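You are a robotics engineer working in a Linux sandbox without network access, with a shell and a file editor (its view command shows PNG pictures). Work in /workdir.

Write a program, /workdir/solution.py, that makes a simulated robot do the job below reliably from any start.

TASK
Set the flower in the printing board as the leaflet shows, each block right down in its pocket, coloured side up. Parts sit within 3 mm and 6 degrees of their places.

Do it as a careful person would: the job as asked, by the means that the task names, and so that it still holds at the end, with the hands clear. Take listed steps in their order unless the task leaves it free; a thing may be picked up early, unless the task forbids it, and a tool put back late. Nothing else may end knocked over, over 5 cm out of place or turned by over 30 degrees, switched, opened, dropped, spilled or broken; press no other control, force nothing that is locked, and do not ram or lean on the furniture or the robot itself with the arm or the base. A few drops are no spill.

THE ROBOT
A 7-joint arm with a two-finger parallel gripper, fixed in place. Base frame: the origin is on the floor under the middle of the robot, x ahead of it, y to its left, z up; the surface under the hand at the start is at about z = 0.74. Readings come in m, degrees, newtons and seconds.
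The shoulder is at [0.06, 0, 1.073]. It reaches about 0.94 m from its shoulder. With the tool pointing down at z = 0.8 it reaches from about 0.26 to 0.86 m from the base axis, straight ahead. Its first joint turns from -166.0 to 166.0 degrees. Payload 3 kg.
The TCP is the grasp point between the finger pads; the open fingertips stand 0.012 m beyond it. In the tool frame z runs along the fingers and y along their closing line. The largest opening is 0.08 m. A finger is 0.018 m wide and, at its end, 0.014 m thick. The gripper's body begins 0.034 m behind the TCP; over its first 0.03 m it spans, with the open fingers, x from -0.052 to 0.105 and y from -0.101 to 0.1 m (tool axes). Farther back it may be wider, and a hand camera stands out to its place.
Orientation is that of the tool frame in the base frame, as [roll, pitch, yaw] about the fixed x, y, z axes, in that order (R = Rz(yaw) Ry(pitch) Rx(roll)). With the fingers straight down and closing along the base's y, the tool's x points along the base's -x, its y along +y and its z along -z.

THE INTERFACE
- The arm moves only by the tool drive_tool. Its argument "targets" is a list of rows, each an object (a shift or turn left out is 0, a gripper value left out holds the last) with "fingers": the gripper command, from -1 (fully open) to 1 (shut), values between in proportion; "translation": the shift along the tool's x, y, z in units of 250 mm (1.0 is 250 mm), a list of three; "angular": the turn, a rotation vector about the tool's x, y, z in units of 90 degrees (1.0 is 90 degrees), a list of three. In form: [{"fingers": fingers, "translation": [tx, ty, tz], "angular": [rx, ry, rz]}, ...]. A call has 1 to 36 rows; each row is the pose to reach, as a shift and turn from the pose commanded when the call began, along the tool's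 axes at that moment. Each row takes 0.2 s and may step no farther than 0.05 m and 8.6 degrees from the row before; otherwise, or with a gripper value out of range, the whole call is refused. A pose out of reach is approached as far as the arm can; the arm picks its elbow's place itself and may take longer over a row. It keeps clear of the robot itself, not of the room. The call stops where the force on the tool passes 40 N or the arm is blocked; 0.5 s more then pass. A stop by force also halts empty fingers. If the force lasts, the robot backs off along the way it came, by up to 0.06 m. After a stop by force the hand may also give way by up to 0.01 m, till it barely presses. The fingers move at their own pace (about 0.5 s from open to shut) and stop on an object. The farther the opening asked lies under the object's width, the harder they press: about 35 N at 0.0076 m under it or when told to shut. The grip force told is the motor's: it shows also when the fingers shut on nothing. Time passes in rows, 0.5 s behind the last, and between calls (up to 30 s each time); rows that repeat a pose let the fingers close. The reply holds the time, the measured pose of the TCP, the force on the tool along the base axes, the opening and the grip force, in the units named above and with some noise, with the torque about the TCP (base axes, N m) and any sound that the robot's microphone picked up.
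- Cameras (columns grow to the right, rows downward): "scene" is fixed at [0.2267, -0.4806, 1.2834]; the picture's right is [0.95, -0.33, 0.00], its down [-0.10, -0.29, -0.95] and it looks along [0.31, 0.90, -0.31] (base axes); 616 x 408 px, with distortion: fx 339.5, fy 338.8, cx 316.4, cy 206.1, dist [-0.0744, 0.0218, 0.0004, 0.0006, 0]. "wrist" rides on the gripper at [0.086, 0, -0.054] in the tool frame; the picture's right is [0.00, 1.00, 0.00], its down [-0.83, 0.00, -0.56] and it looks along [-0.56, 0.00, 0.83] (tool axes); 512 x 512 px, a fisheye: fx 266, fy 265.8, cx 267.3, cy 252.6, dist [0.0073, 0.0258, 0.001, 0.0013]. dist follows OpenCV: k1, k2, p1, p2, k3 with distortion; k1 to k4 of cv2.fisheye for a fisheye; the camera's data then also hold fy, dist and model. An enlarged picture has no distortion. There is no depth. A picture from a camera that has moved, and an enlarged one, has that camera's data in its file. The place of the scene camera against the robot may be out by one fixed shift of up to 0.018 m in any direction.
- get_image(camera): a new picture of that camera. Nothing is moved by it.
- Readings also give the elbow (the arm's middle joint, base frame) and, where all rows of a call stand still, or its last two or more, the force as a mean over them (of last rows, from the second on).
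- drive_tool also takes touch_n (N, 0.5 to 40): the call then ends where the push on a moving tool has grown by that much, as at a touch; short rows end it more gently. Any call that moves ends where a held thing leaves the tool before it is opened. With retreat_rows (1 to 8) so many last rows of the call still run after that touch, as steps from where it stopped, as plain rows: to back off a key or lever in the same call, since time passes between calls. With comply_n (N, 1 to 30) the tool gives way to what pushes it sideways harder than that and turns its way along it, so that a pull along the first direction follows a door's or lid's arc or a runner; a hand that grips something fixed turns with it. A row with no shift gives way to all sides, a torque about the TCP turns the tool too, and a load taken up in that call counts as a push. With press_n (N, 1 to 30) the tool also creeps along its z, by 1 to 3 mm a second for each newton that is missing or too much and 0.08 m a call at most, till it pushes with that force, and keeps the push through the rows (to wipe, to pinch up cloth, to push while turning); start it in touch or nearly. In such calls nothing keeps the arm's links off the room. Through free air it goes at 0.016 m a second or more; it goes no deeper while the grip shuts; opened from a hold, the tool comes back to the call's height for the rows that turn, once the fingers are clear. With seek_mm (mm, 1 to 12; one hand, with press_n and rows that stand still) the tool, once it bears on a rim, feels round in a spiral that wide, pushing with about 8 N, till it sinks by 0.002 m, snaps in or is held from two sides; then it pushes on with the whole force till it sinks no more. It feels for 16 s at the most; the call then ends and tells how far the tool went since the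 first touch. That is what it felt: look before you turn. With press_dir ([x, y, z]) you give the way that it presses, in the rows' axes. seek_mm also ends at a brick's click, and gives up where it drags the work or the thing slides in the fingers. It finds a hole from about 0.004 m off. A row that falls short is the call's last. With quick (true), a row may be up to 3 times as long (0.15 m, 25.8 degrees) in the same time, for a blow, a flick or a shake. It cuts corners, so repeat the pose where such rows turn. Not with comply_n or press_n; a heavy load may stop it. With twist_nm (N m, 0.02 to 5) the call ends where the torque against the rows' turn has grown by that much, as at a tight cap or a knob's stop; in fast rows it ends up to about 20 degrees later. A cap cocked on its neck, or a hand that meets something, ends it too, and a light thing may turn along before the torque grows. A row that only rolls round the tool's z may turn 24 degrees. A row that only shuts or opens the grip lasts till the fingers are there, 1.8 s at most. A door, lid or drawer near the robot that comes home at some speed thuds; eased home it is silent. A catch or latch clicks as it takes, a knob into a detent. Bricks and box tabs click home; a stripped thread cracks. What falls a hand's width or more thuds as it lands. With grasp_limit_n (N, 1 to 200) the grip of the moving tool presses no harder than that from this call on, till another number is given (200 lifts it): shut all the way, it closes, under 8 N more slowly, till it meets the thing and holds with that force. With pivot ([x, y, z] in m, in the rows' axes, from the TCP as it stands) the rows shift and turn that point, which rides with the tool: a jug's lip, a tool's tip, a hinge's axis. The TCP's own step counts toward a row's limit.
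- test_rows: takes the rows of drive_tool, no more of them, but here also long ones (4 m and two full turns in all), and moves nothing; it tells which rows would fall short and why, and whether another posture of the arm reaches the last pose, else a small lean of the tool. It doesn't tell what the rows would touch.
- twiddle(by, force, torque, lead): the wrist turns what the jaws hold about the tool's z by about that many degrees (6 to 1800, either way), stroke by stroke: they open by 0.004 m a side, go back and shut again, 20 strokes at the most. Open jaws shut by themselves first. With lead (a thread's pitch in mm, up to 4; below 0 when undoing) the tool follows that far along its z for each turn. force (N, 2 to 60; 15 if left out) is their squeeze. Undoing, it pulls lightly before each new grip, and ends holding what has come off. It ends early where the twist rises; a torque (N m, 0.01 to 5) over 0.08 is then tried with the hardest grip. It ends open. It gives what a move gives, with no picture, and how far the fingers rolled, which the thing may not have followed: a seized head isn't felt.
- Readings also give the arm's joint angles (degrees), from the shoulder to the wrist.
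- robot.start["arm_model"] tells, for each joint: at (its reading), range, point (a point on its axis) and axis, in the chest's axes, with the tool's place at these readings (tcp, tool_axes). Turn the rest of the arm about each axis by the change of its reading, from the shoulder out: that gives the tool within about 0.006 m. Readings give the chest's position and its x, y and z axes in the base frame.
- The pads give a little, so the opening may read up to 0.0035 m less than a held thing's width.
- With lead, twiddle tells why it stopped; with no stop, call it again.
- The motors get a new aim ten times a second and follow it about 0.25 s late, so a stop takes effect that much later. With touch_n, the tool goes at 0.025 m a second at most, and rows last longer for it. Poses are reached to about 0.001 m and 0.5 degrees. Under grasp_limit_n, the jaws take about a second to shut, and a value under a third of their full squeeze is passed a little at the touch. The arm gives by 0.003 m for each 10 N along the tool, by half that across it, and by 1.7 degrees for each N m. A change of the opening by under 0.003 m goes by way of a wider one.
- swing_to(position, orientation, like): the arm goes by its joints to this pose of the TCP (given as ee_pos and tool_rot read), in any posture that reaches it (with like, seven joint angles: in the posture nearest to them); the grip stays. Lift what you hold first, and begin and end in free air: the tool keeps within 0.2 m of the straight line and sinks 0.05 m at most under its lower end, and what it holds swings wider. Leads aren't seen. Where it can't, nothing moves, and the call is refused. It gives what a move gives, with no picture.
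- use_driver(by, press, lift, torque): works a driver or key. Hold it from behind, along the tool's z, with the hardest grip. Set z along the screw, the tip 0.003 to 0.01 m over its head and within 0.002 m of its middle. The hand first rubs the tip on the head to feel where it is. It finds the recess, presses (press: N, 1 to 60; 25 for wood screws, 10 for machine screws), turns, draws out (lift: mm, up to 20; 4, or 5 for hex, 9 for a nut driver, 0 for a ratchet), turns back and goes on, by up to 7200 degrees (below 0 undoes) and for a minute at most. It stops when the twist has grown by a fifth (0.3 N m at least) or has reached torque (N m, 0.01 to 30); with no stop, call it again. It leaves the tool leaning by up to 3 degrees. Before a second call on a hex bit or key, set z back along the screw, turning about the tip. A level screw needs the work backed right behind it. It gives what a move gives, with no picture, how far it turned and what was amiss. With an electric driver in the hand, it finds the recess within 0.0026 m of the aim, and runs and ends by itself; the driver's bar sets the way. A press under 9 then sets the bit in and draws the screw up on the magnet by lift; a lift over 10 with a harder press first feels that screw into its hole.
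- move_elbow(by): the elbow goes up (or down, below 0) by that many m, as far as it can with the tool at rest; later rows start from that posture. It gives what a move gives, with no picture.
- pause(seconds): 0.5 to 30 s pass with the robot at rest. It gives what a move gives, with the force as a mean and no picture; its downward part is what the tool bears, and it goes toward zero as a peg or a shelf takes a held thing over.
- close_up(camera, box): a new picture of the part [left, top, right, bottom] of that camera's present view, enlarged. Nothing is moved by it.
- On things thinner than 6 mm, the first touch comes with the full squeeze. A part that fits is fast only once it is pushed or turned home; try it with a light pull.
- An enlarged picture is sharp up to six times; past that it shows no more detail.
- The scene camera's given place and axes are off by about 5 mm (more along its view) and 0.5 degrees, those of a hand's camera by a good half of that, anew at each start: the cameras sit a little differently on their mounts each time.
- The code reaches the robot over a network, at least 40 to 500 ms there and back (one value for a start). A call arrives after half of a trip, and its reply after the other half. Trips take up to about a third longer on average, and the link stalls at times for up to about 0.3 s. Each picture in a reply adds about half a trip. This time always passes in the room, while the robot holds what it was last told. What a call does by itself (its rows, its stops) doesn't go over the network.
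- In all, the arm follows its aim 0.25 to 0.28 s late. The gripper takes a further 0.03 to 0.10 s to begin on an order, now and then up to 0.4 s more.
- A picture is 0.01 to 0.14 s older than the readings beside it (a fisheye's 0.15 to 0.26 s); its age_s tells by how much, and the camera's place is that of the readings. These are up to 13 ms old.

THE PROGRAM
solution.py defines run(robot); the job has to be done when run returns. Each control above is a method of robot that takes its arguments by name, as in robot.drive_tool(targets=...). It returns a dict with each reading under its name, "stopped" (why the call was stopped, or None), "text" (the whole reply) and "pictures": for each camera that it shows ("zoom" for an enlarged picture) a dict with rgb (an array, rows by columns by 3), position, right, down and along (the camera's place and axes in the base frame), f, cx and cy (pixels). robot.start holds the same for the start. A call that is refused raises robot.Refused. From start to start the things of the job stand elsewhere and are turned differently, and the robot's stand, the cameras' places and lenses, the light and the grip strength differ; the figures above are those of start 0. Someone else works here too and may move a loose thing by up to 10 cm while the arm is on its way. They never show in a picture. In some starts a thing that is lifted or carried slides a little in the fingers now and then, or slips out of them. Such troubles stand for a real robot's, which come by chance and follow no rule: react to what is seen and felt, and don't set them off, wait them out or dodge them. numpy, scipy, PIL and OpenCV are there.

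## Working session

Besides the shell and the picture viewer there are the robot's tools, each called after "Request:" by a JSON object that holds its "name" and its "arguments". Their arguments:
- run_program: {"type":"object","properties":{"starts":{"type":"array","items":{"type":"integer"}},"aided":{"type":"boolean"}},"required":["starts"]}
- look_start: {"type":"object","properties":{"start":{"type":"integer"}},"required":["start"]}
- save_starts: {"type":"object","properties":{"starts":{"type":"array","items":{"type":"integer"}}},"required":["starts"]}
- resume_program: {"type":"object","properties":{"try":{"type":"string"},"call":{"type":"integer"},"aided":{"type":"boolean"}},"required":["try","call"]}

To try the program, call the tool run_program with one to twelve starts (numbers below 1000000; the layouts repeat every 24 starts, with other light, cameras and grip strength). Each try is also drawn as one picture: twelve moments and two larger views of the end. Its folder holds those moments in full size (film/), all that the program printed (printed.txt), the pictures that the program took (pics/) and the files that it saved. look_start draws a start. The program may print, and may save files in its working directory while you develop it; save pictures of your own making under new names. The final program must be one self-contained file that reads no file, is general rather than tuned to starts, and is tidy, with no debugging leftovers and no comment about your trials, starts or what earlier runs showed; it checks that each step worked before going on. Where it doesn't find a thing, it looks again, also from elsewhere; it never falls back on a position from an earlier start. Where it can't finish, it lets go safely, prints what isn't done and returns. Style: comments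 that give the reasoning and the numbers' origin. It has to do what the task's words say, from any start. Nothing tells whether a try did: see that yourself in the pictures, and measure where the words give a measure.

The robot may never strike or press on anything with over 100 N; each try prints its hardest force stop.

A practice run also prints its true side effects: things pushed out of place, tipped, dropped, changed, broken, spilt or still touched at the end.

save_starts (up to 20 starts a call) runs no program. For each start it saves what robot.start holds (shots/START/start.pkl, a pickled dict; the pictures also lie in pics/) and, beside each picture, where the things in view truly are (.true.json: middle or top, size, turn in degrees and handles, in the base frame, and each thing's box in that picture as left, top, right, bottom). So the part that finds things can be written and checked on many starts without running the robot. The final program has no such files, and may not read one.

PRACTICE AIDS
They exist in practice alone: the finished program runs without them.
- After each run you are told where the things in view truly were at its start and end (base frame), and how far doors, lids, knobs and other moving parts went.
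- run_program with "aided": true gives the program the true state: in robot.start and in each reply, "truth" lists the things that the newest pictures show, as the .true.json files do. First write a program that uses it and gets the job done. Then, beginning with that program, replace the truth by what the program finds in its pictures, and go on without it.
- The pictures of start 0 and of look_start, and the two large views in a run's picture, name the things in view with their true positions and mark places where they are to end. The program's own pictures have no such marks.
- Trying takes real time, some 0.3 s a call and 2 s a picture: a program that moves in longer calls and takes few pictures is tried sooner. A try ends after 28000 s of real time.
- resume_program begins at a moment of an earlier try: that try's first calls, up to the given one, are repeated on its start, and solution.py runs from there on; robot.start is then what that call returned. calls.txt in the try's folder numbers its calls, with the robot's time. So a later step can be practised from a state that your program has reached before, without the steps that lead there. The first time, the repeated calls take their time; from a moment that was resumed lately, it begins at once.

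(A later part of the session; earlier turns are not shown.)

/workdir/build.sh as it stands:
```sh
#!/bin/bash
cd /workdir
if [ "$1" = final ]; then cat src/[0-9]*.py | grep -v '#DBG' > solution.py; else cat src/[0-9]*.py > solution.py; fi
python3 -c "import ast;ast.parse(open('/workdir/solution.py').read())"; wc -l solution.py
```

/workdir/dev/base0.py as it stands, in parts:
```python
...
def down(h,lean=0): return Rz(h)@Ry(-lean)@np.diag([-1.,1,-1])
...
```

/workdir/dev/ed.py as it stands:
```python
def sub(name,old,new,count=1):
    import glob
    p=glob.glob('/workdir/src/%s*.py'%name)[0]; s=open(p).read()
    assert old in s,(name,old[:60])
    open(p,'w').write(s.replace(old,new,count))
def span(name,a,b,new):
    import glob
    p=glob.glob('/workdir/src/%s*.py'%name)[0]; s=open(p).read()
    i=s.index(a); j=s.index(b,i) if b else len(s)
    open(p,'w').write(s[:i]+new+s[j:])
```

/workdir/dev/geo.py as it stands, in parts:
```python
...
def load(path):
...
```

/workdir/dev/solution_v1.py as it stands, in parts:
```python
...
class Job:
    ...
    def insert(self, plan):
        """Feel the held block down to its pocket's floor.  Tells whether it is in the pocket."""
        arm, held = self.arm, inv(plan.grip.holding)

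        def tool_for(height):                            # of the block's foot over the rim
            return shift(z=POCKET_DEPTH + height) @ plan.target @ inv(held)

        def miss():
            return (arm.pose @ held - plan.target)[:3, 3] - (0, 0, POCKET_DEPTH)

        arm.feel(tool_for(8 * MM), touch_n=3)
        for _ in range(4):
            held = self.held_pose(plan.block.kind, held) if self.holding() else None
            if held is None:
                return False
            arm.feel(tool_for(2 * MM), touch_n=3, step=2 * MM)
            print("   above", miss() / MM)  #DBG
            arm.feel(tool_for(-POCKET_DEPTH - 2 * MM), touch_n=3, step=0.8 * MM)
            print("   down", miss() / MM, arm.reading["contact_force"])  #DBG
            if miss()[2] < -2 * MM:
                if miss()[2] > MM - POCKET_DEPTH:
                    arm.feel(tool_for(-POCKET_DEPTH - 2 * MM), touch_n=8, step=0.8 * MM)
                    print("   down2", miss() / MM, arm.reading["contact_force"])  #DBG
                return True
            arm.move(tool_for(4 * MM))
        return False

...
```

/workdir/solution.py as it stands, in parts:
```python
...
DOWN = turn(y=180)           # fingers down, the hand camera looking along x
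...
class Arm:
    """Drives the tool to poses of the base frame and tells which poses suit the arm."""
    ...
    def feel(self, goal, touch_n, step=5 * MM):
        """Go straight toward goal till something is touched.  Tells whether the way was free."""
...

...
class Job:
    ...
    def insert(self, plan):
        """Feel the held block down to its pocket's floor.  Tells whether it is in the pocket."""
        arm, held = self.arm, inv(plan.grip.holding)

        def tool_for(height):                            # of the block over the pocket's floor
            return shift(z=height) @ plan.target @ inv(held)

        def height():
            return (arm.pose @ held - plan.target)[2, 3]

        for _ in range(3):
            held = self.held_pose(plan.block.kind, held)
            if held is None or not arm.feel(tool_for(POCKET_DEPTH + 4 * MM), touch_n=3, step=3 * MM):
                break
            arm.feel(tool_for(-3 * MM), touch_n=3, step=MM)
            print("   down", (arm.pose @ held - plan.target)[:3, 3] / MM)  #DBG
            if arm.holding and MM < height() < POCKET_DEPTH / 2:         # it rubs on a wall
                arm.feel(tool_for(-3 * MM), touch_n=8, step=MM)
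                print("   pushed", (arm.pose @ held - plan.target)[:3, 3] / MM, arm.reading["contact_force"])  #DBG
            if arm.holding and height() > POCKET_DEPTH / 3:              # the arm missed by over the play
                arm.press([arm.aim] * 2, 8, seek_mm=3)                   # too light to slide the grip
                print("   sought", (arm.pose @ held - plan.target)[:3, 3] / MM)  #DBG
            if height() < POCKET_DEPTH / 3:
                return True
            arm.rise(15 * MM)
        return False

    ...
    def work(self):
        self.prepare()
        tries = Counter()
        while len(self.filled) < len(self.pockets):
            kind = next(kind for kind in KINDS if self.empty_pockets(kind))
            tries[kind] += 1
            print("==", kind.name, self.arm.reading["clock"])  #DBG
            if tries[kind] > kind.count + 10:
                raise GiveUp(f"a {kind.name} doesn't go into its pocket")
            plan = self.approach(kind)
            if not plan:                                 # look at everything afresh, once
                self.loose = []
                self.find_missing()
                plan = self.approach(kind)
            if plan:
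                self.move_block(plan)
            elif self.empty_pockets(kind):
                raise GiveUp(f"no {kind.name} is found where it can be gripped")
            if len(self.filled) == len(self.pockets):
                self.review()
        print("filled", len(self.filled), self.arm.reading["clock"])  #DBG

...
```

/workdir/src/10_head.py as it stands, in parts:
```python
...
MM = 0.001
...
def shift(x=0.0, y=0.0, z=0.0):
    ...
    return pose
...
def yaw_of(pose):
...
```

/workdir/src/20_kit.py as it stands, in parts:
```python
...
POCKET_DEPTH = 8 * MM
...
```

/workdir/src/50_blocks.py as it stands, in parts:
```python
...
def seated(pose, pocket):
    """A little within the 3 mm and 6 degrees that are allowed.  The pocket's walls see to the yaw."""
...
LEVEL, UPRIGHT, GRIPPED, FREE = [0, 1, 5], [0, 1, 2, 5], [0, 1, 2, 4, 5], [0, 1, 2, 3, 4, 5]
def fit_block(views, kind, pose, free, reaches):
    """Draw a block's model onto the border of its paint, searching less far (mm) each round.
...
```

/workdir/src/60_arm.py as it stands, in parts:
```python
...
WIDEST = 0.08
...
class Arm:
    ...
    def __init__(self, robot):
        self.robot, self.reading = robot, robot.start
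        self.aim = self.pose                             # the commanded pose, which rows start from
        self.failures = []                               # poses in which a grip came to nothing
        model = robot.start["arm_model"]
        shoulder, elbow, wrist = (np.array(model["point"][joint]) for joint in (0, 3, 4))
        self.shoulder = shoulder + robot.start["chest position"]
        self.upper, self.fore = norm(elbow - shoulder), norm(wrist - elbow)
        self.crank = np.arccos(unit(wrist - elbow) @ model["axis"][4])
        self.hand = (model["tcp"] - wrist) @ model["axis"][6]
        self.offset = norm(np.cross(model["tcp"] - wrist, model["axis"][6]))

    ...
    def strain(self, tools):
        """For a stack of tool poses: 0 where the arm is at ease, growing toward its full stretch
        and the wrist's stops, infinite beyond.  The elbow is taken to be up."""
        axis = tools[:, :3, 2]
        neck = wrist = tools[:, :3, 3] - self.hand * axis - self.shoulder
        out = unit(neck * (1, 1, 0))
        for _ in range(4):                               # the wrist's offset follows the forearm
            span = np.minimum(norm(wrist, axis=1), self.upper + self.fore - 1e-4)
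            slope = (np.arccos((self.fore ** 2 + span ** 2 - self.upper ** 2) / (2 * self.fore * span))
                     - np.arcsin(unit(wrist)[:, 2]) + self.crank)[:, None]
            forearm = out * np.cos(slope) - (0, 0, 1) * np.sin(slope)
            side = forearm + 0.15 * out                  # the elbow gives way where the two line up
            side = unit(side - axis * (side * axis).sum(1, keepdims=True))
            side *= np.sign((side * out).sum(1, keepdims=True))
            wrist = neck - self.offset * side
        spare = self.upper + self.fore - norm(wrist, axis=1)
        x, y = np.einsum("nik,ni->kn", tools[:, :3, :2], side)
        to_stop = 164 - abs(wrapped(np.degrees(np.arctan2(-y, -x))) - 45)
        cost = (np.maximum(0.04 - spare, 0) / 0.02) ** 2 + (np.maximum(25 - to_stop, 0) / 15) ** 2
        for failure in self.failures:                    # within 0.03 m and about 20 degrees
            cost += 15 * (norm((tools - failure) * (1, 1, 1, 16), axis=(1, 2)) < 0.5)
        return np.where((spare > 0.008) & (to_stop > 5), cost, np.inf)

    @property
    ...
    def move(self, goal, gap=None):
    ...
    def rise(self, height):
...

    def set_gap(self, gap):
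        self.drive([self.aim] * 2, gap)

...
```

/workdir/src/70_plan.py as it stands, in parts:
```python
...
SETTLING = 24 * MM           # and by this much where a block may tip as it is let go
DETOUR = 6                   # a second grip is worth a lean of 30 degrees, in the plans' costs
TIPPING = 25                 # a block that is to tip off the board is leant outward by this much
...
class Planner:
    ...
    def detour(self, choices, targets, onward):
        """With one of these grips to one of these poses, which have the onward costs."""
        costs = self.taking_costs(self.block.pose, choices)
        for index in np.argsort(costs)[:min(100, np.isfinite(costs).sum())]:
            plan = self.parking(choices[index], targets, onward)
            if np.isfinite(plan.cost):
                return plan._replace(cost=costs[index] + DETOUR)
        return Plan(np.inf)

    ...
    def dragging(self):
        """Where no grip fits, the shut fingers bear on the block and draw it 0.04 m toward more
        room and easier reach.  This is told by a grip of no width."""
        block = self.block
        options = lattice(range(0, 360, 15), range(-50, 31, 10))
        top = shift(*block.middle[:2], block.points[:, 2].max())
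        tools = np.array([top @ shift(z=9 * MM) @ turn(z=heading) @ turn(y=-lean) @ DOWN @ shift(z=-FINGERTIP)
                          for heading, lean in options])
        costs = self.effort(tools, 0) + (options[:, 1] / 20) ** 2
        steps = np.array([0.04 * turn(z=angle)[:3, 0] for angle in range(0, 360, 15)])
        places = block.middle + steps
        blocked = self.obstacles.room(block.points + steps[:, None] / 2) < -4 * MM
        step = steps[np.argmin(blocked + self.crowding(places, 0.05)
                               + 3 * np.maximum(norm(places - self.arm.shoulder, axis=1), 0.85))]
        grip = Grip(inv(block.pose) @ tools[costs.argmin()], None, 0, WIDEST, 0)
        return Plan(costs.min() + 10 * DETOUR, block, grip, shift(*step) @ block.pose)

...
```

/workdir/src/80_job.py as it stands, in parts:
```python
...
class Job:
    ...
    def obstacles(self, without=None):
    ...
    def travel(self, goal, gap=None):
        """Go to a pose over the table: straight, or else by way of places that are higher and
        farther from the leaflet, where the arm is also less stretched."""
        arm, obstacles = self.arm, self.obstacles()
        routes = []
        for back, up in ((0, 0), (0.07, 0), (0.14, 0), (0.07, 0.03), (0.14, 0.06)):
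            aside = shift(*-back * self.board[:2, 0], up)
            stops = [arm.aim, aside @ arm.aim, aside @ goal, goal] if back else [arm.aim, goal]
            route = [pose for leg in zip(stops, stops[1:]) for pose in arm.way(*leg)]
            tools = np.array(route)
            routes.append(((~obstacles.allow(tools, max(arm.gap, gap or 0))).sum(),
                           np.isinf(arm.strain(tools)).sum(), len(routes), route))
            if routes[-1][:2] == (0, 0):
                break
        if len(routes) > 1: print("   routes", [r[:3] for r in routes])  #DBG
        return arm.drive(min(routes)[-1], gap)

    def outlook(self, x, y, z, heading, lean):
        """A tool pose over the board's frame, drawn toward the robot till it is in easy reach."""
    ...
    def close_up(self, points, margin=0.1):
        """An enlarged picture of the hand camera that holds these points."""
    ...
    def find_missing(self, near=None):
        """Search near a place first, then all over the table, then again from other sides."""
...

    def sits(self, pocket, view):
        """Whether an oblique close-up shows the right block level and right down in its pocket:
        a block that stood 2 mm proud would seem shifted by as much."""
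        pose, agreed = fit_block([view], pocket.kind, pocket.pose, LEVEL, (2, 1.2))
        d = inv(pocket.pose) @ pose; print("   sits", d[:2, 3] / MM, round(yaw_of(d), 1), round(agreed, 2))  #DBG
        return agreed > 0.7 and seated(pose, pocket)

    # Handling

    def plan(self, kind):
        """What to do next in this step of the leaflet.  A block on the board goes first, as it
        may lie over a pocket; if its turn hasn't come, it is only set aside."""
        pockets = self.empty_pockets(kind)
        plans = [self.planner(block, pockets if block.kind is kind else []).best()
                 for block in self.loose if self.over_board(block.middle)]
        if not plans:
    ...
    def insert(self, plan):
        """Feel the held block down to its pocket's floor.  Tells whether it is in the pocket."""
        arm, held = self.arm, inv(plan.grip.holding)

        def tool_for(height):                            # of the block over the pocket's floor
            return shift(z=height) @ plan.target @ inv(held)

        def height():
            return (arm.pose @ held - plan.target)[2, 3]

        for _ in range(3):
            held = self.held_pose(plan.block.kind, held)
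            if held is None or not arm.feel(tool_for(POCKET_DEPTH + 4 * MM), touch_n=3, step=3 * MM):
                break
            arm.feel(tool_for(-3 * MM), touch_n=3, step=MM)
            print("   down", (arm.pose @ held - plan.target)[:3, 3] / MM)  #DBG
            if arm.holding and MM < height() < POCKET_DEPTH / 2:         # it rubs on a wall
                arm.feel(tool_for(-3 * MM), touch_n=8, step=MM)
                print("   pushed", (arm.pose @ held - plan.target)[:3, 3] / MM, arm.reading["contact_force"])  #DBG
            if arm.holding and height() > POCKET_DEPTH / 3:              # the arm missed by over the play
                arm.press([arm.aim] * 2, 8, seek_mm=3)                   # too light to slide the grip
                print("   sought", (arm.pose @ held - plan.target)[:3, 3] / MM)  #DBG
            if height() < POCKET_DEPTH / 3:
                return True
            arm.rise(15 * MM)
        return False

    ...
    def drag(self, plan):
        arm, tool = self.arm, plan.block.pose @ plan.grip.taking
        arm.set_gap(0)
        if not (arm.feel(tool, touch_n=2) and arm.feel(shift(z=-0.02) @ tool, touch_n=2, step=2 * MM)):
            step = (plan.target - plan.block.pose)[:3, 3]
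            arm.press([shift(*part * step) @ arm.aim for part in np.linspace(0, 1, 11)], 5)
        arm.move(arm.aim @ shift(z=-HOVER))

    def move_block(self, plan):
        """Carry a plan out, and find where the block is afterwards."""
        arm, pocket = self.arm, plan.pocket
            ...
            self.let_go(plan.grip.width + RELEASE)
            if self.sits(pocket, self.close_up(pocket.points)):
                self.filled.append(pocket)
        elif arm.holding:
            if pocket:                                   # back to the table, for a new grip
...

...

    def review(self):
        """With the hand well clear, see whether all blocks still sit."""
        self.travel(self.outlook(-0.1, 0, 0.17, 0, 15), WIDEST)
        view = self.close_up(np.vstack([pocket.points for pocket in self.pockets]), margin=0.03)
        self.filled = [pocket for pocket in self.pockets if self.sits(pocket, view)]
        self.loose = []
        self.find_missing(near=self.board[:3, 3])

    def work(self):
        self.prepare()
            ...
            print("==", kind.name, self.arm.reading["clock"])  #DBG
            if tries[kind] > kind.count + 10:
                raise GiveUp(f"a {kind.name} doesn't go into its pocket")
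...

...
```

```bash
cd /workdir && cat dev/test_drag.py; python3 dev/brief.py 014_start34 | head -70 | cut -c1-170; cd dev; python3 - <<'E'
import pickle,glob
for d in sorted(glob.glob('../shots/*/start.pkl')):
    s=pickle.load(open(d,'rb')); print(d.split('/')[2], s['ee_pos'], s['tool_rot'], s['joint angles'], s['chest position'])
E
```

```text
def run(robot):
    np.set_printoptions(precision=2, suppress=True, linewidth=200)
    job = Job(robot); arm = job.arm
    job.prepare()
    for kind, press, lean in ((CENTRE, 3, 0), (YELLOW, 3, 0), (ORANGE, 6, 20), (STALK, 3, 0)):
        b = min((b for b in job.loose if b.kind is kind), key=lambda b: norm(b.middle[:2]))
        pl = job.planner(b, [])
        options = lattice(range(0, 360, 30), [lean])
        tools = np.array([shift(*b.middle[:2], b.points[:, 2].max() + 8 * MM) @ turn(z=h) @ turn(y=-l) @ DOWN @ shift(z=-FINGERTIP) for h, l in options])
        tool = tools[np.argmin(pl.effort(tools, 0) + 0.1 * norm(tools - arm.aim, axis=(1, 2)))]
        steps = np.array([0.04 * turn(z=a)[:3, 0] for a in range(0, 360, 30)])
        step = steps[np.argmin(30 * pl.crowding(b.middle + steps, 0.06) + norm((b.middle + steps)[:, :2], axis=1))]
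        job.travel(shift(z=0.03) @ tool, 0)
        arm.feel(shift(z=-0.02) @ tool, touch_n=2, step=2 * MM)
        print("touch", arm.reading["ee_pos"], arm.reading["contact_force"])
        arm.drive([shift(*step * k / 10) @ arm.aim for k in range(11)], press_n=press, press_dir=(-arm.aim[2, :3]).tolist())
        print("dragged", arm.reading["ee_pos"], arm.reading["contact_force"])
        arm.aim = arm.pose
        arm.rise(0.06); arm.set_gap(WIDEST)
        before = b.middle.copy()
        job.look(b); job.find_missing(before)
        n = min((x for x in job.loose if x.kind is kind), key=lambda x: norm(x.middle - before))
        print("RESULT", kind.name, step / MM, (n.middle - before) / MM, yaw_of(b.pose), tilt_of(n.pose))
    print(" " * 2600 + ".")
#### 014_start34 pics 89 | b0.86 l0.77 l0.71 yoyoyo ['[ 477.09 -548.18  760.0.99']
  held min 0.88 sits min 0.99 seeks 1 steps 16
  == flower centre 43.5
 FUMBLE flower centre -5 [-0.18 0.06 0.03]
 lying flower centre [ 398 -377 784] [-0.01 0.01 1. ] [0.99, 0.99, 0.16, 0.17, 0.18]
 TRUE flower centre block [0.398, -0.378, 0.772] tilt 0 board [-0.18 0.06]
 MINE [ 398 -377 772] tilt 0
 pushed [-0.12 -0.29 0.63] [-0.5, -0.3, 0.3]
  == yellow petal 113.5
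 FUMBLE yellow petal -61 [ 0.02 -0.03 0.08]
 lying yellow petal [ 497 -668 752] [-0.28 0.9 -0.32] [0.86, 0.85, 0.35, 0.34, 0.19]
 TRUE yellow petal block [0.505, -0.677, 0.756] tilt 110 board [ 0.11 -0.07]
 MINE [ 507 -674 757] tilt 109
 plan yellow petal 60.55 DETOUR [ 0.46 -0.67 0.75] [ 497 -668 752] -135 grip [ -26. 77. -135] 0.08
 lying yellow petal [ 493 -668 753] [-0.31 0.95 0.01] [0.78, 0.78, 0.12, 0.21, 0.13]
 TRUE yellow petal block [0.501, -0.678, 0.752] tilt 90 board [ 0.11 -0.07]
 MINE [ 503 -675 754 ] tilt 89
 plan yellow petal 60.52 DETOUR [ 0.45 -0.68 0.75] [ 493 -668 753] -140 grip [ 66. 76. -42.] 0.08
 lying yellow petal [ 482 -676 753] [-0.31 0.95 0.03] [0.83, 0.83, 0.14, 0.27, 0.13]
 TRUE yellow petal block [0.491, -0.685, 0.752] tilt 90 board [ 0.11 -0.09]
 MINE [ 492 -682 754] tilt 88
 plan yellow petal 60.54 DETOUR [ 0.45 -0.7 0.75] [ 482 -676 753] -138 grip [ 63. 73. -46.] 0.08
 lying yellow petal [ 472 -685 753] [-0.32 0.95 0.02] [0.84, 0.84, 0.13, 0.17, 0.16]
 TRUE yellow petal block [0.48, -0.694, 0.752] tilt 90 board [ 0.11 -0.1 ]
 MINE [ 482 -691 754] tilt 89
 plan yellow petal 60.66 DETOUR [ 0.44 -0.71 0.75] [ 472 -685 753] -138 grip [ 62. 74. -47.] 0.08
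 lying yellow petal [ 463 -693 753] [-0.32 0.95 0.02] [0.92, 0.92, 0.28, 0.17, 0.17]
 TRUE yellow petal block [0.471, -0.702, 0.752] tilt 90 board [ 0.1 -0.11]
 MINE [ 473 -699 754] tilt 89
 plan yellow petal 60.82 DETOUR [ 0.42 -0.69 0.75] [ 463 -693 753] -138 grip [ 63. 74. -47.] 0.08
  == yellow petal 375.6
 STOP 397 stopped in row 10: the force on the tool passed its limit at 40 N (the readings are from after the stop);  [0.4433, -0.6978, 0.7805] [-60.1, 63.6, -1.8, 64.4, 2
 lying yellow petal [ 454 -697 753] [-0.08 1. 0.02] [0.94, 0.94, 0.28, 0.09, 0.11]
 TRUE yellow petal block [0.463, -0.706, 0.753] tilt 90 board [ 0.1 -0.12]
 MINE [ 464 -703 753] tilt 89
 plan yellow petal 60.76 DETOUR [ 0.42 -0.69 0.75] [ 454 -697 753] -135 grip [ 42. 72. -53.] 0.08
  == yellow petal 418.7
 STOP 439 stopped in row 5: the force on the tool passed its limit at 40 N (the readings are from after the stop);  [0.455, -0.6996, 0.7811] [-58.7, 65.5, -3.1, 60.8, 4.8
 lying yellow petal [ 453 -698 753] [-0.09 1. 0.01] [0.94, 0.95, 0.3, 0.12, 0.12]
 TRUE yellow petal block [0.462, -0.706, 0.753] tilt 90 board [ 0.1 -0.12]
 MINE [ 463 -704 753] tilt 89
 plan yellow petal 60.76 DETOUR [ 0.41 -0.69 0.75] [ 453 -698 753] -134 grip [ 41. 71. -56.] 0.08
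 lying yellow petal [ 452 -704 753] [-0.32 0.95 0.01] [0.98, 0.98, 0.27, 0.19, 0.14]
 TRUE yellow petal block [0.46, -0.713, 0.752] tilt 90 board [ 0.1 -0.13]
 MINE [ 462 -710 754] tilt 89
 plan yellow petal 61.0 DETOUR [ 0.41 -0.69 0.75] [ 452 -704 753] -141 grip [ 61. 59. -52.] 0.08
 lying yellow petal [ 448 -707 753] [-0.08 1. 0.02] [0.97, 0.97, 0.27, 0.17, 0.08]
 TRUE yellow petal block [0.456, -0.716, 0.753] tilt 90 board [ 0.1 -0.13]
 MINE [ 458 -713 753] tilt 89
 plan yellow petal 61.0 DETOUR [ 0.41 -0.69 0.75] [ 448 -707 753] -138 grip [ 45. 56. -55.] 0.08
 lying yellow petal [ 445 -709 753] [-0.32 0.95 0.02] [0.98, 0.98, 0.24, 0.19, 0.17]
 TRUE yellow petal block [0.454, -0.718, 0.752] tilt 90 board [ 0.1 -0.14]
 MINE [ 455 -716 754] tilt 89
 plan yellow petal 61.0 DETOUR [ 0.41 -0.69 0.75] [ 445 -709 753] -140 grip [ 60. 57. -53.] 0.08
 lying yellow petal [ 427 -706 740] [-0.03 -0.03 -1. ] [0.87, 0.45, 0.87, 0.87, 0.0]
 TRUE yellow petal block [0.427, -0.707, 0.751] tilt 180 board [ 0.08 -0.15]
 MINE [ 428 -703 752] tilt 178
Not done: a yellow petal doesn't go into its pocket
0 [0.4063, 0.3851, 1.0239] [180.0, 0.0, 180.0] [47.4, -2.0, 0.7, 128.3, 0.0, 53.7, 48.0] [-0.0, -0.0001, 1.0731]
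1 [0.4032, 0.2699, 1.072] [180.0, 0.0, -180.0] [36.1, -19.1, 2.0, 139.0, 0.7, 60.1, 37.5] [-0.0003, -0.0001, 1.0728]
10 [0.3661, -0.3185, 1.0693] [180.0, 0.0, 180.0] [4.7, -26.9, -46.9, 137.5, -21.7, 63.3, -28.8] [-0.0, -0.0002, 1.073]
11 [0.048, -0.4997, 1.0317] [179.9, 0.0, 179.9] [-87.6, -5.5, -3.7, 131.1, -0.4, 54.5, -91.0] [0.0, -0.0, 1.073]
2 [0.4406, -0.1613, 1.0295] [180.0, 0.0, 180.0] [-3.6, -21.4, -19.0, 146.6, -8.4, 54.1, -16.4] [0.0001, -0.0001, 1.0729]
3 [0.1641, 0.3693, 1.0357] [180.0, 0.0, -180.0] [73.9, -26.5, 0.4, 151.1, 0.2, 55.5, 74.1] [-0.0, -0.0, 1.0729]
4 [0.4471, 0.0116, 1.0765] [-180.0, 0.0, -180.0] [1.6, -28.6, 0.1, 146.4, 0.1, 62.1, 1.7] [-0.0, -0.0002, 1.0729]
5 [0.4713, 0.1144, 1.0177] [-180.0, 0.0, 180.0] [14.8, -16.9, 0.7, 145.4, 0.3, 51.5, 15.3] [-0.0001, -0.0001, 1.0728]
6 [0.3622, -0.3227, 1.0819] [180.0, 0.0, 180.0] [4.2, -27.7, -46.4, 136.1, -21.7, 65.4, -29.3] [-0.0001, -0.0, 1.0731]
7 [0.4227, 0.0185, 1.0575] [-180.0, 0.0, 180.0] [1.9, -32.3, 1.0, 152.1, 0.6, 60.2, 2.4] [0.0, 0.0001, 1.073]
8 [0.4031, 0.2703, 1.036] [-180.0, 0.0, -180.0] [38.2, -16.7, 0.0, 142.3, 0.0, 54.4, 38.2] [-0.0, -0.0, 1.073]
9 [0.295, -0.2741, 1.0311] [-180.0, 0.0, -180.0] [-46.5, -30.7, -2.9, 155.1, -1.8, 55.7, -48.0] [-0.0001, 0.0001, 1.073]
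```

```bash
cd /workdir/dev && python3 - <<'E'
from ed import *
# A: wrist bend cost and recovery
sub('60','''        self.aim = self.pose                             # the commanded pose, which rows start from
        self.failures = []                               # poses in which a grip came to nothing
''','''        self.home = self.pose                            # high over the table, in free air
        self.aim = self.pose                             # the commanded pose, which rows start from
        self.failures = []                               # poses in which a step came to nothing
''')
sub('60','''        """For a stack of tool poses: 0 where the arm is at ease, growing toward its full stretch
        and the wrist's stops, infinite beyond.  The elbow is taken to be up."""''',
'''        """For a stack of tool poses: 0 where the arm is at ease; growing toward its full stretch,
        the last joint's stops and a straight wrist; infinite beyond.  The elbow is taken to be up."""''')
sub('60','''        cost = (np.maximum(0.04 - spare, 0) / 0.02) ** 2 + (np.maximum(25 - to_stop, 0) / 15) ** 2
''','''        bend = np.degrees(np.arctan2(-axis[:, 2], (axis * out).sum(1)) - slope[:, 0])
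        cost = (np.maximum([(0.04 - spare) / 0.02, (30 - to_stop) / 15, (12 - bend) / 10], 0) ** 2).sum(0)
''')
sub('60','''        return np.where((spare > 0.008) & (to_stop > 5), cost, np.inf)
''','''        return np.where((spare > 0.008) & (to_stop > 5) & (bend > -25), cost, np.inf)
''')
sub('60','''    def set_gap(self, gap):''','''    def untangle(self):
        """Where the hand comes in line with the forearm, the wrist may flip over, and is then
        caught between its stops.  If so, swing it back into the posture of the start."""
        roll, bend = self.reading["joint angles"][4:6]
        if abs(roll) > 90 and bend < 0:
            print("   UNTANGLE", self.reading["joint angles"])  #DBG
            start = self.robot.start
            self.move(shift(*0.3 * (self.home - self.aim)[:2, 3], 0.15) @ self.aim)
            self.move(self.home)
            self.reading = self.robot.swing_to(position=start["ee_pos"], orientation=start["tool_rot"],
                                               like=start["joint angles"])
            self.aim = self.home

    def set_gap(self, gap):''')
sub('80','''        arm, obstacles = self.arm, self.obstacles()
        routes = []
''','''        arm, obstacles = self.arm, self.obstacles()
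        arm.untangle()
        routes = []
''')
# detours count their onward cost
sub('70','''plan._replace(cost=costs[index] + DETOUR)''','''plan._replace(cost=costs[index] + DETOUR + plan.cost)''')
sub('70','''DETOUR = 6                   # a second grip is worth a lean of 30 degrees, in the plans' costs''',
'''DETOUR = 5                   # a second grip is worth a pitch of 27 degrees, in the plans' costs''')
# B
sub('70','''(options[:, 1] / 20) ** 2''','''(abs(options[:, 1]) / 20 - 1) ** 2   # a leaning edge bites''')
sub('80','''for part in np.linspace(0, 1, 11)], 5)''','''for part in np.linspace(0, 1, 11)], 5, touch_n=15)''')
sub('80','kind.count + 10','kind.count + 20')
# C
span('80','    def sits(self, pocket, view):','    # Handling','''    def check(self, pockets):
        """See which of these pockets hold the right block, level and right down.  It takes two
        views, since from one side a block that is proud and shifted toward it looks seated."""
        views = []
        for side in sorted((-1, 1), reverse=(inv(self.board) @ self.arm.aim)[1, 3] > 0):
            self.travel(self.outlook(-0.09, 0.09 * side, 0.16, 0, 12), WIDEST)
            views.append(self.close_up(np.vstack([pocket.points for pocket in pockets]), margin=0.05))
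        self.filled = [pocket for pocket in self.filled if pocket not in pockets]
        for pocket in pockets:
            pose, agreed = fit_block(views, pocket.kind, pocket.pose, UPRIGHT, (3, 2, 1.2))
            d = inv(pocket.pose) @ pose; print("   sits", d[:3, 3] / MM, round(yaw_of(d), 1), round(agreed, 2))  #DBG
            if agreed > 0.7 and seated(pose, pocket):
                self.filled.append(pocket)

''')
sub('80','''            if self.sits(pocket, self.close_up(pocket.points)):
                self.filled.append(pocket)
''','''            self.check([pocket])
''')
span('80','    def review(self):','    def work(self):','''    def review(self):
        """See whether all blocks still sit.  This leaves the hand well clear of them."""
        self.loose = []
        self.check(self.pockets)
        self.find_missing(near=self.board[:3, 3])

''')
sub('80','''            if arm.holding and height() > POCKET_DEPTH / 3: ''','''            if arm.holding and height() > POCKET_DEPTH / 4: ''')
sub('80','''            if height() < POCKET_DEPTH / 3:
                return True
            arm.rise(15 * MM)
''','''            if height() < POCKET_DEPTH / 4:              # with one end on the rim it would be half
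                return True
            arm.rise(15 * MM)
        else:
            arm.failures.append(tool_for(0))
''')
E
cd .. && ./build.sh && grep -n "near=arm.aim" src/80_job.py
```

```text
1402 solution.py
416:            self.find_missing(near=arm.aim[:3, 3])
```

```bash
cd /workdir/dev && python3 - <<'E'
from ed import *
sub('80','''            if held is None or not arm.feel(tool_for(POCKET_DEPTH + 4 * MM), touch_n=3, step=3 * MM):
                break
''','''            if held is None:
                return False
            if not arm.feel(tool_for(POCKET_DEPTH + 4 * MM), touch_n=3, step=3 * MM):
                break
''')
sub('80','''        else:
            arm.failures.append(tool_for(0))
''','''        arm.failures.append(tool_for(0))
''')
sub('80','''                self.filled.append(pocket)

    # Handling''','''                self.filled.append(pocket)
        for pocket in pockets:
            if pocket not in self.filled:
                self.find_missing(near=pocket.middle)

    # Handling''')
span('80','    def review(self):','    def work(self):','')
sub('80','''            if len(self.filled) == len(self.pockets):
                self.review()
''','''            if len(self.filled) == len(self.pockets):    # this also leaves the hand well clear
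                self.loose = []
                self.check(self.pockets)
''')
E
cat > test_untangle.py <<'E'


def run(robot):
    import pickle
    np.set_printoptions(precision=3, suppress=True, linewidth=200)
    now = robot.start
    s = dict(START); robot.start = s
    arm = Arm(robot); arm.reading = now; arm.aim = arm.pose
    print(now["ee_pos"], now["joint angles"])
    arm.untangle()
    print(arm.reading["text"])
    arm.move(shift(0.55, -0.2, 0.85) @ DOWN)
    print(arm.reading["text"])
E
python3 - <<'E'
import pickle
s=pickle.load(open('/workdir/shots/2/start.pkl','rb'))
s={k:v for k,v in s.items() if k not in('pictures','text')}
open('/workdir/dev/test_untangle.py','a').write('\nSTART = %r\n'%s)
E
cd .. && ./build.sh && cat dev/test_untangle.py >> solution.py; grep -n " 37[0-9]\.[0-9] s" runs/014_start26/calls.txt
```

```text
1401 solution.py
187:187 370.9 s drive_tool
188:188 373.9 s drive_tool
189:189 375.5 s pause
190:190 375.8 s get_image
191:191 377.8 s drive_tool
192:192 379.4 s pause
193:193 379.7 s get_image
```

Request:
{"name": "resume_program", "arguments": {"try": "014_start26", "call": 191, "aided": true}}

```text
start 26: the program ran to its end; ended at 387 s after 4 calls; force stops 0; side effects: none; picture: runs/015_start26/film.png
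truly, at the start (base frame, m): flower centre block middle [0.637, 0.094, 0.751], turned 172.0 degrees; yellow petal block middle [0.793, 0.055, 0.752], turned 74.0 degrees; orange petal block middle [0.656, -0.277, 0.752], turned -89.0 degrees; yellow petal block middle [0.563, -0.296, 0.752], turned 155.0 degrees; orange petal block middle [0.726, 0.199, 0.752], turned -3.0 degrees; yellow petal block middle [0.719, -0.285, 0.752], turned 176.0 degrees; orange petal block middle [0.712, 0.061, 0.752], turned -6.0 degrees; stalk block middle [0.744, -0.423, 0.751], turned 8.0 degrees; leaf block middle [0.806, -0.275, 0.752], turned -119.0 degrees; leaf block middle [0.576, 0.265, 0.752], turned 142.0 degrees
truly, at the end (base frame, m): flower centre block middle [0.725, -0.1, 0.763], turned -172.0 degrees; yellow petal block middle [0.519, -0.214, 0.752], turned -65.0 degrees; orange petal block middle [0.656, -0.278, 0.752], turned -89.0 degrees; yellow petal block middle [0.678, -0.072, 0.764], turned 150.0 degrees; orange petal block middle [0.726, 0.199, 0.752], turned -3.0 degrees; yellow petal block middle [0.725, -0.155, 0.764], turned -92.0 degrees; orange petal block middle [0.712, 0.061, 0.752], turned -6.0 degrees; stalk block middle [0.744, -0.423, 0.751], turned 8.0 degrees; leaf block middle [0.806, -0.275, 0.752], turned -119.0 degrees; leaf block middle [0.576, 0.265, 0.752], turned 142.0 degrees
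[0.5261, -0.2044, 0.8429] [-8.6, 34.3, -19.2, 105.5, -164.1, -32.7, 99.3]
   UNTANGLE [-8.6, 34.3, -19.2, 105.5, -164.1, -32.7, 99.3]
clock: 384.8
ee_pos: [0.4406, -0.1616, 1.0298]
tool_rot: [180.0, 0.1, 179.8]
contact_force: [0.5, 0.5, 0.2]
moment: [0.02, 0.0, 0.04]
finger_gap: 0.0324
grip_force: 0.2
joint angles: [-3.9, -21.5, -18.7, 146.7, -8.3, 54.0, -16.3]
elbow: [0.0148, -0.0239, 1.3943]
chest position: [-0.0001, 0.0001, 1.073]
chest axes: [[1.0, 0.0, 0.0], [0.0, 1.0, 0.0], [0.0, 0.0, 1.0]]
clock: 387.1
ee_pos: [0.5492, -0.2019, 0.8507]
tool_rot: [180.0, 0.0, 179.8]
contact_force: [0.2, 0.4, 0.7]
moment: [0.01, -0.01, 0.02]
finger_gap: 0.0324
grip_force: 0.1
joint angles: [-3.8, 19.1, -17.7, 131.5, 11.2, 30.9, -30.1]
elbow: [0.236, -0.0363, 1.3439]
joints allow a turn about the tool's z of: [180.0, -230.0]
chest position: [-0.0, 0.0001, 1.073]
chest axes: [[1.0, 0.0, 0.0], [0.0, 1.0, 0.0], [0.0, 0.0, 1.0]]
```

```bash
cd /workdir && ./build.sh && (cat dev/test_fumble.py; echo "SEED, FUMBLES = 0, (1, 1, 1, 1, 1)") >> solution.py
```

```text
1401 solution.py
```

Request:
{"name": "run_program", "arguments": {"starts": [50,57,58,52,54,107], "aided": true}}

```text
start 50: the program ran to its end; ended at 3003 s after 1581 calls; force stops 0; side effects: none; picture: runs/016_start50/film.png
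truly, at the start (base frame, m): flower centre block middle [0.637, 0.094, 0.751], turned 172.0 degrees; yellow petal block middle [0.793, 0.055, 0.752], turned 74.0 degrees; orange petal block middle [0.656, -0.277, 0.752], turned -89.0 degrees; yellow petal block middle [0.563, -0.296, 0.752], turned 155.0 degrees; orange petal block middle [0.726, 0.199, 0.752], turned -3.0 degrees; yellow petal block middle [0.719, -0.285, 0.752], turned 176.0 degrees; orange petal block middle [0.712, 0.061, 0.752], turned -6.0 degrees; stalk block middle [0.744, -0.423, 0.751], turned 8.0 degrees; leaf block middle [0.806, -0.275, 0.752], turned -119.0 degrees; leaf block middle [0.576, 0.265, 0.752], turned 142.0 degrees
truly, at the end (base frame, m): flower centre block middle [0.555, 0.015, 0.761], turned 74.0 degrees; yellow petal block middle [0.793, 0.055, 0.752], turned 74.0 degrees; orange petal block middle [0.656, -0.277, 0.752], turned -89.0 degrees; yellow petal block middle [0.563, -0.296, 0.752], turned 155.0 degrees; orange petal block middle [0.726, 0.199, 0.752], turned -3.0 degrees; yellow petal block middle [0.719, -0.285, 0.752], turned 176.0 degrees; orange petal block middle [0.712, 0.061, 0.752], turned -6.0 degrees; stalk block middle [0.744, -0.423, 0.751], turned 8.0 degrees; leaf block middle [0.576, 0.265, 0.752], turned 142.0 degrees; flower leaflet middle [0.992, -0.062, 0.873], turned -84.0 degrees
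                                                                                                                                                                                                                                                                                                                                                                                                                                                                                                                                                                                                                                                                                                                                                                                                                                                                                                                                                                                                                                                                                                                                                                                                                                                                                                                                                                                                                                                                                                                                                                                                                                                                                                                                                                                                                                                                                                                                                                                                                                                                                                                                                                                                                                                                                                                                                                                                                                                                                                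                                                                                                  .

start 57: the program ran to its end; ended at 3094 s after 1761 calls; force stops 0; side effects: none; picture: runs/016_start57/film.png
truly, at the start (base frame, m): flower centre block middle [0.525, 0.036, 0.751], turned 67.0 degrees; yellow petal block middle [0.598, 0.108, 0.752], turned -42.0 degrees; orange petal block middle [0.491, -0.274, 0.752], turned -62.0 degrees; yellow petal block middle [0.562, -0.278, 0.752], turned -174.0 degrees; orange petal block middle [0.765, 0.06, 0.752], turned 171.0 degrees; yellow petal block middle [0.71, -0.245, 0.752], turned 145.0 degrees; orange petal block middle [0.703, 0.138, 0.752], turned 16.0 degrees; stalk block middle [0.58, -0.454, 0.751], turned -10.0 degrees; leaf block middle [0.76, -0.36, 0.752], turned 84.0 degrees; leaf block middle [0.639, 0.267, 0.752], turned 71.0 degrees
truly, at the end (base frame, m): flower centre block middle [0.725, -0.1, 0.763], turned 73.0 degrees; yellow petal block middle [0.773, -0.073, 0.763], turned 30.0 degrees; orange petal block middle [0.772, -0.128, 0.764], turned -31.0 degrees; yellow petal block middle [0.725, -0.155, 0.764], turned -90.0 degrees; orange petal block middle [0.678, -0.128, 0.764], turned -150.0 degrees; yellow petal block middle [0.677, -0.072, 0.764], turned 150.0 degrees; orange petal block middle [0.725, -0.045, 0.764], turned 89.0 degrees; stalk block middle [0.598, -0.1, 0.764], turned 1.0 degrees; leaf block middle [0.76, -0.36, 0.752], turned 84.0 degrees; leaf block middle [0.592, -0.048, 0.764], turned 61.0 degrees; flower leaflet middle [0.958, -0.191, 0.873], turned -96.0 degrees
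                                                                                                                                                                                                                                                                                                                                                                                                                                                                                                                                                                                                                                                                                                                                                                                                                                                                                                                                                                                                                                                                                                                                                                                                                                                                                                                                                                                                                                                                                                                                                                                                                                                                                                                                                                                                                                                                                                                                                                                                                                                                                                                                                                                                                                                                                                                                                                                                                                                                                                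                                                                                                  .

start 58: the program ran to its end; ended at 474 s after 287 calls; force stops 0; side effects: none; picture: runs/016_start58/film.png
truly, at the start (base frame, m): flower centre block middle [0.33, -0.255, 0.751], turned -26.0 degrees; yellow petal block middle [0.518, -0.363, 0.752], turned 47.0 degrees; orange petal block middle [0.215, -0.516, 0.752], turned -177.0 degrees; yellow petal block middle [0.183, -0.592, 0.752], turned 13.0 degrees; orange petal block middle [0.435, -0.276, 0.752], turned -14.0 degrees; yellow petal block middle [0.315, -0.664, 0.752], turned 141.0 degrees; orange petal block middle [0.593, -0.433, 0.752], turned 62.0 degrees; stalk block middle [0.19, -0.737, 0.751], turned 131.0 degrees; leaf block middle [0.387, -0.75, 0.752], turned -46.0 degrees; leaf block middle [0.646, -0.184, 0.752], turned -110.0 degrees
truly, at the end (base frame, m): flower centre block middle [0.477, -0.548, 0.763], turned 43.0 degrees; yellow petal block middle [0.463, -0.496, 0.764], turned 105.0 degrees; orange petal block middle [0.215, -0.516, 0.752], turned -177.0 degrees; yellow petal block middle [0.183, -0.592, 0.752], turned 13.0 degrees; orange petal block middle [0.435, -0.276, 0.752], turned -14.0 degrees; yellow petal block middle [0.248, -0.405, 0.751], turned -100.0 degrees; orange petal block middle [0.593, -0.433, 0.752], turned 62.0 degrees; stalk block middle [0.19, -0.737, 0.751], turned 131.0 degrees; leaf block middle [0.387, -0.75, 0.752], turned -46.0 degrees; leaf block middle [0.646, -0.184, 0.752], turned -110.0 degrees; flower leaflet middle [0.686, -0.674, 0.873], turned -142.0 degrees
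                                                                                                                                                                                                                                                                                                                                                                                                                                                                                                                                                                                                                                                                                                                                                                                                                                                                                                                                                                                                                                                                                                                                                                                                                                                                                                                                                                                                                                                                                                                                                                                                                                                                                                                                                                                                                                                                                                                                                                                                                                                                                                                                                                                                                                                                                                                                                                                                                                                                                                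                                                                                                  .

start 52: the program ran to its end; ended at 885 s after 540 calls; force stops 0; side effects: none; picture: runs/016_start52/film.png
truly, at the start (base frame, m): flower centre block middle [0.411, 0.327, 0.751], turned -131.0 degrees; yellow petal block middle [0.428, 0.545, 0.752], turned -39.0 degrees; orange petal block middle [0.659, 0.294, 0.752], turned -147.0 degrees; yellow petal block middle [0.728, 0.251, 0.752], turned 146.0 degrees; orange petal block middle [0.239, 0.432, 0.752], turned 46.0 degrees; yellow petal block middle [0.812, 0.444, 0.752], turned 69.0 degrees; orange petal block middle [0.548, 0.644, 0.752], turned -3.0 degrees; stalk block middle [0.807, 0.199, 0.751], turned 45.0 degrees; leaf block middle [0.806, 0.308, 0.752], turned 73.0 degrees; leaf block middle [0.327, 0.721, 0.752], turned -118.0 degrees
truly, at the end (base frame, m): flower centre block middle [0.619, 0.477, 0.763], turned -146.0 degrees; yellow petal block middle [0.658, 0.438, 0.764], turned -46.0 degrees; orange petal block middle [0.605, 0.424, 0.764], turned -105.0 degrees; yellow petal block middle [0.633, 0.53, 0.764], turned 75.0 degrees; orange petal block middle [0.58, 0.516, 0.764], turned 135.0 degrees; yellow petal block middle [0.565, 0.463, 0.764], turned -163.0 degrees; orange petal block middle [0.672, 0.491, 0.764], turned 15.0 degrees; stalk block middle [0.53, 0.389, 0.764], turned 44.0 degrees; leaf block middle [0.487, 0.419, 0.764], turned 105.0 degrees; leaf block middle [0.56, 0.346, 0.764], turned -15.0 degrees; flower leaflet middle [0.798, 0.695, 0.873], turned -47.0 degrees
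                                                                                                                                                                                                                                                                                                                                                                                                                                                                                                                                                                                                                                                                                                                                                                                                                                                                                                                                                                                                                                                                                                                                                                                                                                                                                                                                                                                                                                                                                                                                                                                                                                                                                                                                                                                                                                                                                                                                                                                                                                                                                                                                                                                                                                                                                                                                                                                                                                                                                                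                                                                                                  .

start 54: the program ran to its end; ended at 457 s after 249 calls; force stops 0; side effects: none; picture: runs/016_start54/film.png
truly, at the start (base frame, m): flower centre block middle [0.532, 0.032, 0.751], turned -129.0 degrees; yellow petal block middle [0.743, 0.08, 0.752], turned -173.0 degrees; orange petal block middle [0.541, -0.247, 0.752], turned -13.0 degrees; yellow petal block middle [0.58, -0.314, 0.752], turned 177.0 degrees; orange petal block middle [0.687, 0.167, 0.752], turned 1.0 degrees; yellow petal block middle [0.753, -0.249, 0.752], turned -45.0 degrees; orange petal block middle [0.704, 0.223, 0.752], turned -28.0 degrees; stalk block middle [0.667, -0.488, 0.751], turned -64.0 degrees; leaf block middle [0.766, -0.403, 0.752], turned -178.0 degrees; leaf block middle [0.611, 0.324, 0.752], turned -112.0 degrees
truly, at the end (base frame, m): flower centre block middle [0.684, 0.06, 0.751], turned 91.0 degrees; yellow petal block middle [0.743, 0.08, 0.752], turned -173.0 degrees; orange petal block middle [0.541, -0.247, 0.752], turned -13.0 degrees; yellow petal block middle [0.58, -0.314, 0.752], turned 177.0 degrees; orange petal block middle [0.687, 0.167, 0.752], turned 1.0 degrees; yellow petal block middle [0.753, -0.249, 0.752], turned -45.0 degrees; orange petal block middle [0.704, 0.223, 0.752], turned -28.0 degrees; stalk block middle [0.667, -0.488, 0.751], turned -64.0 degrees; leaf block middle [0.766, -0.403, 0.752], turned -178.0 degrees; leaf block middle [0.611, 0.324, 0.752], turned -112.0 degrees; flower leaflet middle [0.993, -0.052, 0.873], turned -97.0 degrees
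                                                                                                                                                                                                                                                                                                                                                                                                                                                                                                                                                                                                                                                                                                                                                                                                                                                                                                                                                                                                                                                                                                                                                                                                                                                                                                                                                                                                                                                                                                                                                                                                                                                                                                                                                                                                                                                                                                                                                                                                                                                                                                                                                                                                                                                                                                                                                                                                                                                                                                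                                                                                                  .

start 107: the program ran to its end; ended at 920 s after 479 calls; force stops 0; side effects: none; picture: runs/016_start107/film.png
truly, at the start (base frame, m): flower centre block middle [0.369, -0.295, 0.751], turned -161.0 degrees; yellow petal block middle [0.662, -0.327, 0.752], turned -90.0 degrees; orange petal block middle [0.248, -0.494, 0.752], turned 138.0 degrees; yellow petal block middle [0.253, -0.601, 0.752], turned -80.0 degrees; orange petal block middle [0.643, -0.252, 0.752], turned 43.0 degrees; yellow petal block middle [0.385, -0.666, 0.752], turned 22.0 degrees; orange petal block middle [0.717, -0.43, 0.752], turned 88.0 degrees; stalk block middle [0.165, -0.663, 0.751], turned 17.0 degrees; leaf block middle [0.368, -0.813, 0.752], turned -19.0 degrees; leaf block middle [0.783, -0.246, 0.752], turned -6.0 degrees
truly, at the end (base frame, m): flower centre block middle [0.513, -0.513, 0.763], turned 166.0 degrees; yellow petal block middle [0.474, -0.552, 0.764], turned -136.0 degrees; orange petal block middle [0.459, -0.499, 0.764], turned 165.0 degrees; yellow petal block middle [0.566, -0.527, 0.764], turned -17.0 degrees; orange petal block middle [0.551, -0.475, 0.764], turned 44.0 degrees; yellow petal block middle [0.498, -0.459, 0.764], turned 105.0 degrees; orange petal block middle [0.527, -0.566, 0.764], turned -75.0 degrees; stalk block middle [0.424, -0.423, 0.763], turned 135.0 degrees; leaf block middle [0.454, -0.381, 0.764], turned 16.0 degrees; leaf block middle [0.381, -0.454, 0.764], turned -105.0 degrees; flower leaflet middle [0.706, -0.697, 0.873], turned -130.0 degrees
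                                                                                                                                                                                                                                                                                                                                                                                                                                                                                                                                                                                                                                                                                                                                                                                                                                                                                                                                                                                                                                                                                                                                                                                                                                                                                                                                                                                                                                                                                                                                                                                                                                                                                                                                                                                                                                                                                                                                                                                                                                                                                                                                                                                                                                                                                                                                                                                                                                                                                                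                                                                                                  .
```

```bash
cd /workdir; python3 dev/brief.py 016_start50 | head -24 | cut -c1-170; python3 dev/brief.py 016_start54 | head -30 | cut -c1-170;  python3 dev/brief.py 016_start58 | tail -32 | cut -c1-170
```

```text
#### 016_start50 pics 473 | b0.89 l0.84 l0.8 yoyoyo ['[ 725.26 -100.59  760.0.98']
  == flower centre 49.9
 FUMBLE flower centre -21 [-0.16 -0.06 0.05]
 lying flower centre [ 651 -283 758] [-0.76 0.27 0.59] [0.28, 0.29, 0.22, 0.27, 0.27]
 lying flower centre [712 64.79 749] [ 0.89 -0.33 -0.31] [0.27, 0.33, 0.12, 0.19, 0.28]
 lying flower centre [718 200 751] [ 0.74 -0.54 -0.4 ] [0.25, 0.35, 0.13, 0.2, 0.21]
 lying flower centre [727 192 744] [ 0.23 0.83 -0.5 ] [0.27, 0.29, 0.23, 0.23, 0.2]
 lying flower centre [ 654 -282 747] [ 0.75 0.66 -0.03] [0.31, 0.35, 0.12, 0.32, 0.26]
 lying flower centre [ 596 -132 760] [-0. -0.01 -1. ] [0.85, 0.85, 0.34, 0.84, 0.84]
 TRUE flower centre block [0.596, -0.132, 0.771] tilt 180 board [-0.13 -0.03]
 MINE [ 596 -132 772] tilt 180
 plan flower centre 5.0 DETOUR [0.55 0.01 0.75] [ 596 -132 760] 44.2 grip [ 0. 0. -180] 0.016
 lying flower centre [ 648 -276 757] [-0.04 0.95 0.29] [0.39, 0.35, 0.15, 0.25, 0.29]
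 lying flower centre [715 59.97 757] [ 0.07 0.2 -0.98] [0.3, 0.29, 0.11, 0.24, 0.31]
 lying flower centre [724 191 755] [-0.3 -0.93 0.21] [0.36, 0.25, 0.15, 0.19, 0.23]
 lying flower centre [552 11.14 751] [-0.61 -0.09 -0.79] [0.83, 0.83, 0.0, 0.82, 0.0]
 TRUE flower centre block [0.552, 0.019, 0.761] tilt 142 board [-0.17 0.12]
 MINE [552 18.17 760] tilt 142
 plan flower centre 11.55 DETOUR [0.55 0.01 0.75] [552 11.14 751] 1.6 grip [180 0. 170] 0.012
 lying flower centre [ 653 -286 753] [ 0.97 -0.04 -0.24] [0.28, 0.38, 0.17, 0.22, 0.27]
 lying flower centre [711 65.23 746] [ 0.12 0.97 -0.2 ] [0.25, 0.32, 0.15, 0.21, 0.21]
 lying flower centre [721 191 745] [-0.1 0.96 -0.27] [0.25, 0.25, 0.19, 0.23, 0.2]
 lying flower centre [552 9.1 752] [ 0.28 0.59 -0.76] [0.85, 0.85, 0.0, 0.0, 0.0]
 TRUE flower centre block [0.552, 0.017, 0.761] tilt 139 board [-0.17 0.12]
#### 016_start54 pics 81 | b0.88 l0.75 l0.68 yoyoyo ['[724.84 -99.71 759.78]0.98']
  == flower centre 59.2
 FUMBLE flower centre -7 [-0.04 0.1 0.03]
 lying flower centre [704 213 756] [0.16 0.94 0.3 ] [0.42, 0.41, 0.29, 0.22, 0.27]
 lying flower centre [ 542 -251 753] [-0.44 0.89 0.11] [0.28, 0.33, 0.14, 0.23, 0.25]
 lying flower centre [704 212 756] [0.42 0.87 0.28] [0.35, 0.4, 0.28, 0.29, 0.24]
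 lying flower centre [689 167 755] [ 0. -0.9 -0.43] [0.36, 0.34, 0.19, 0.24, 0.28]
 lying flower centre [705 212 756] [ 0.86 -0.41 0.29] [0.42, 0.42, 0.28, 0.28, 0.31]
 lying flower centre [ 546 -255 756] [0.34 0.89 0.32] [0.3, 0.33, 0.14, 0.2, 0.25]
 lying flower centre [701 212 749] [-0.76 0.64 -0.14] [0.35, 0.38, 0.3, 0.3, 0.24]
 lying flower centre [712 221 742] [-0.18 -0.07 -0.98] [0.23, 0.23, 0.27, 0.22, 0.2]
 lying flower centre [691 160 760] [0.91 0.03 0.4 ] [0.25, 0.33, 0.18, 0.18, 0.2]
Not done: no flower centre is found where it can be gripped
#### 016_start58 pics 85 | b0.85 l0.75 l0.69 yoyoyo ['[ 477.03 -547.77  759.0.98']
  held min 0.91 sits min 1.0 seeks 1 steps 5
  == flower centre 54.0
 FUMBLE flower centre -3 [-0.16 0.13 0.03]
  == yellow petal 176.9
 FUMBLE yellow petal -48 [-0.17 -0.1 0.04]
 lying yellow petal [ 184 -586 756] [0.41 0.91 0.1 ] [0.94, 1.0, 0.26, 0.17, 0.25]
 TRUE yellow petal block [0.183, -0.592, 0.752] tilt 0 board [-0.18 -0.24]
 MINE [ 185 -598 753] tilt 84
 lying yellow petal [ 599 -847 717] [0.34 0.9 0.28] [0.78, 0.78, 0.28, 0.25, 0.43]
 MINE [ 590 -854 713] tilt 74
 plan yellow petal 8.46 DETOUR [ 0.28 -0.47 0.77] [ 184 -586 756] 171 grip [180 0. 90.] 0.016
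 lying yellow petal [ 602 -855 714 ] [0.32 0.9 0.3 ] [0.78, 0.79, 0.27, 0.18, 0.44]
 MINE [ 593 -862 709] tilt 73
Not done: no yellow petal is found where it can be gripped
```

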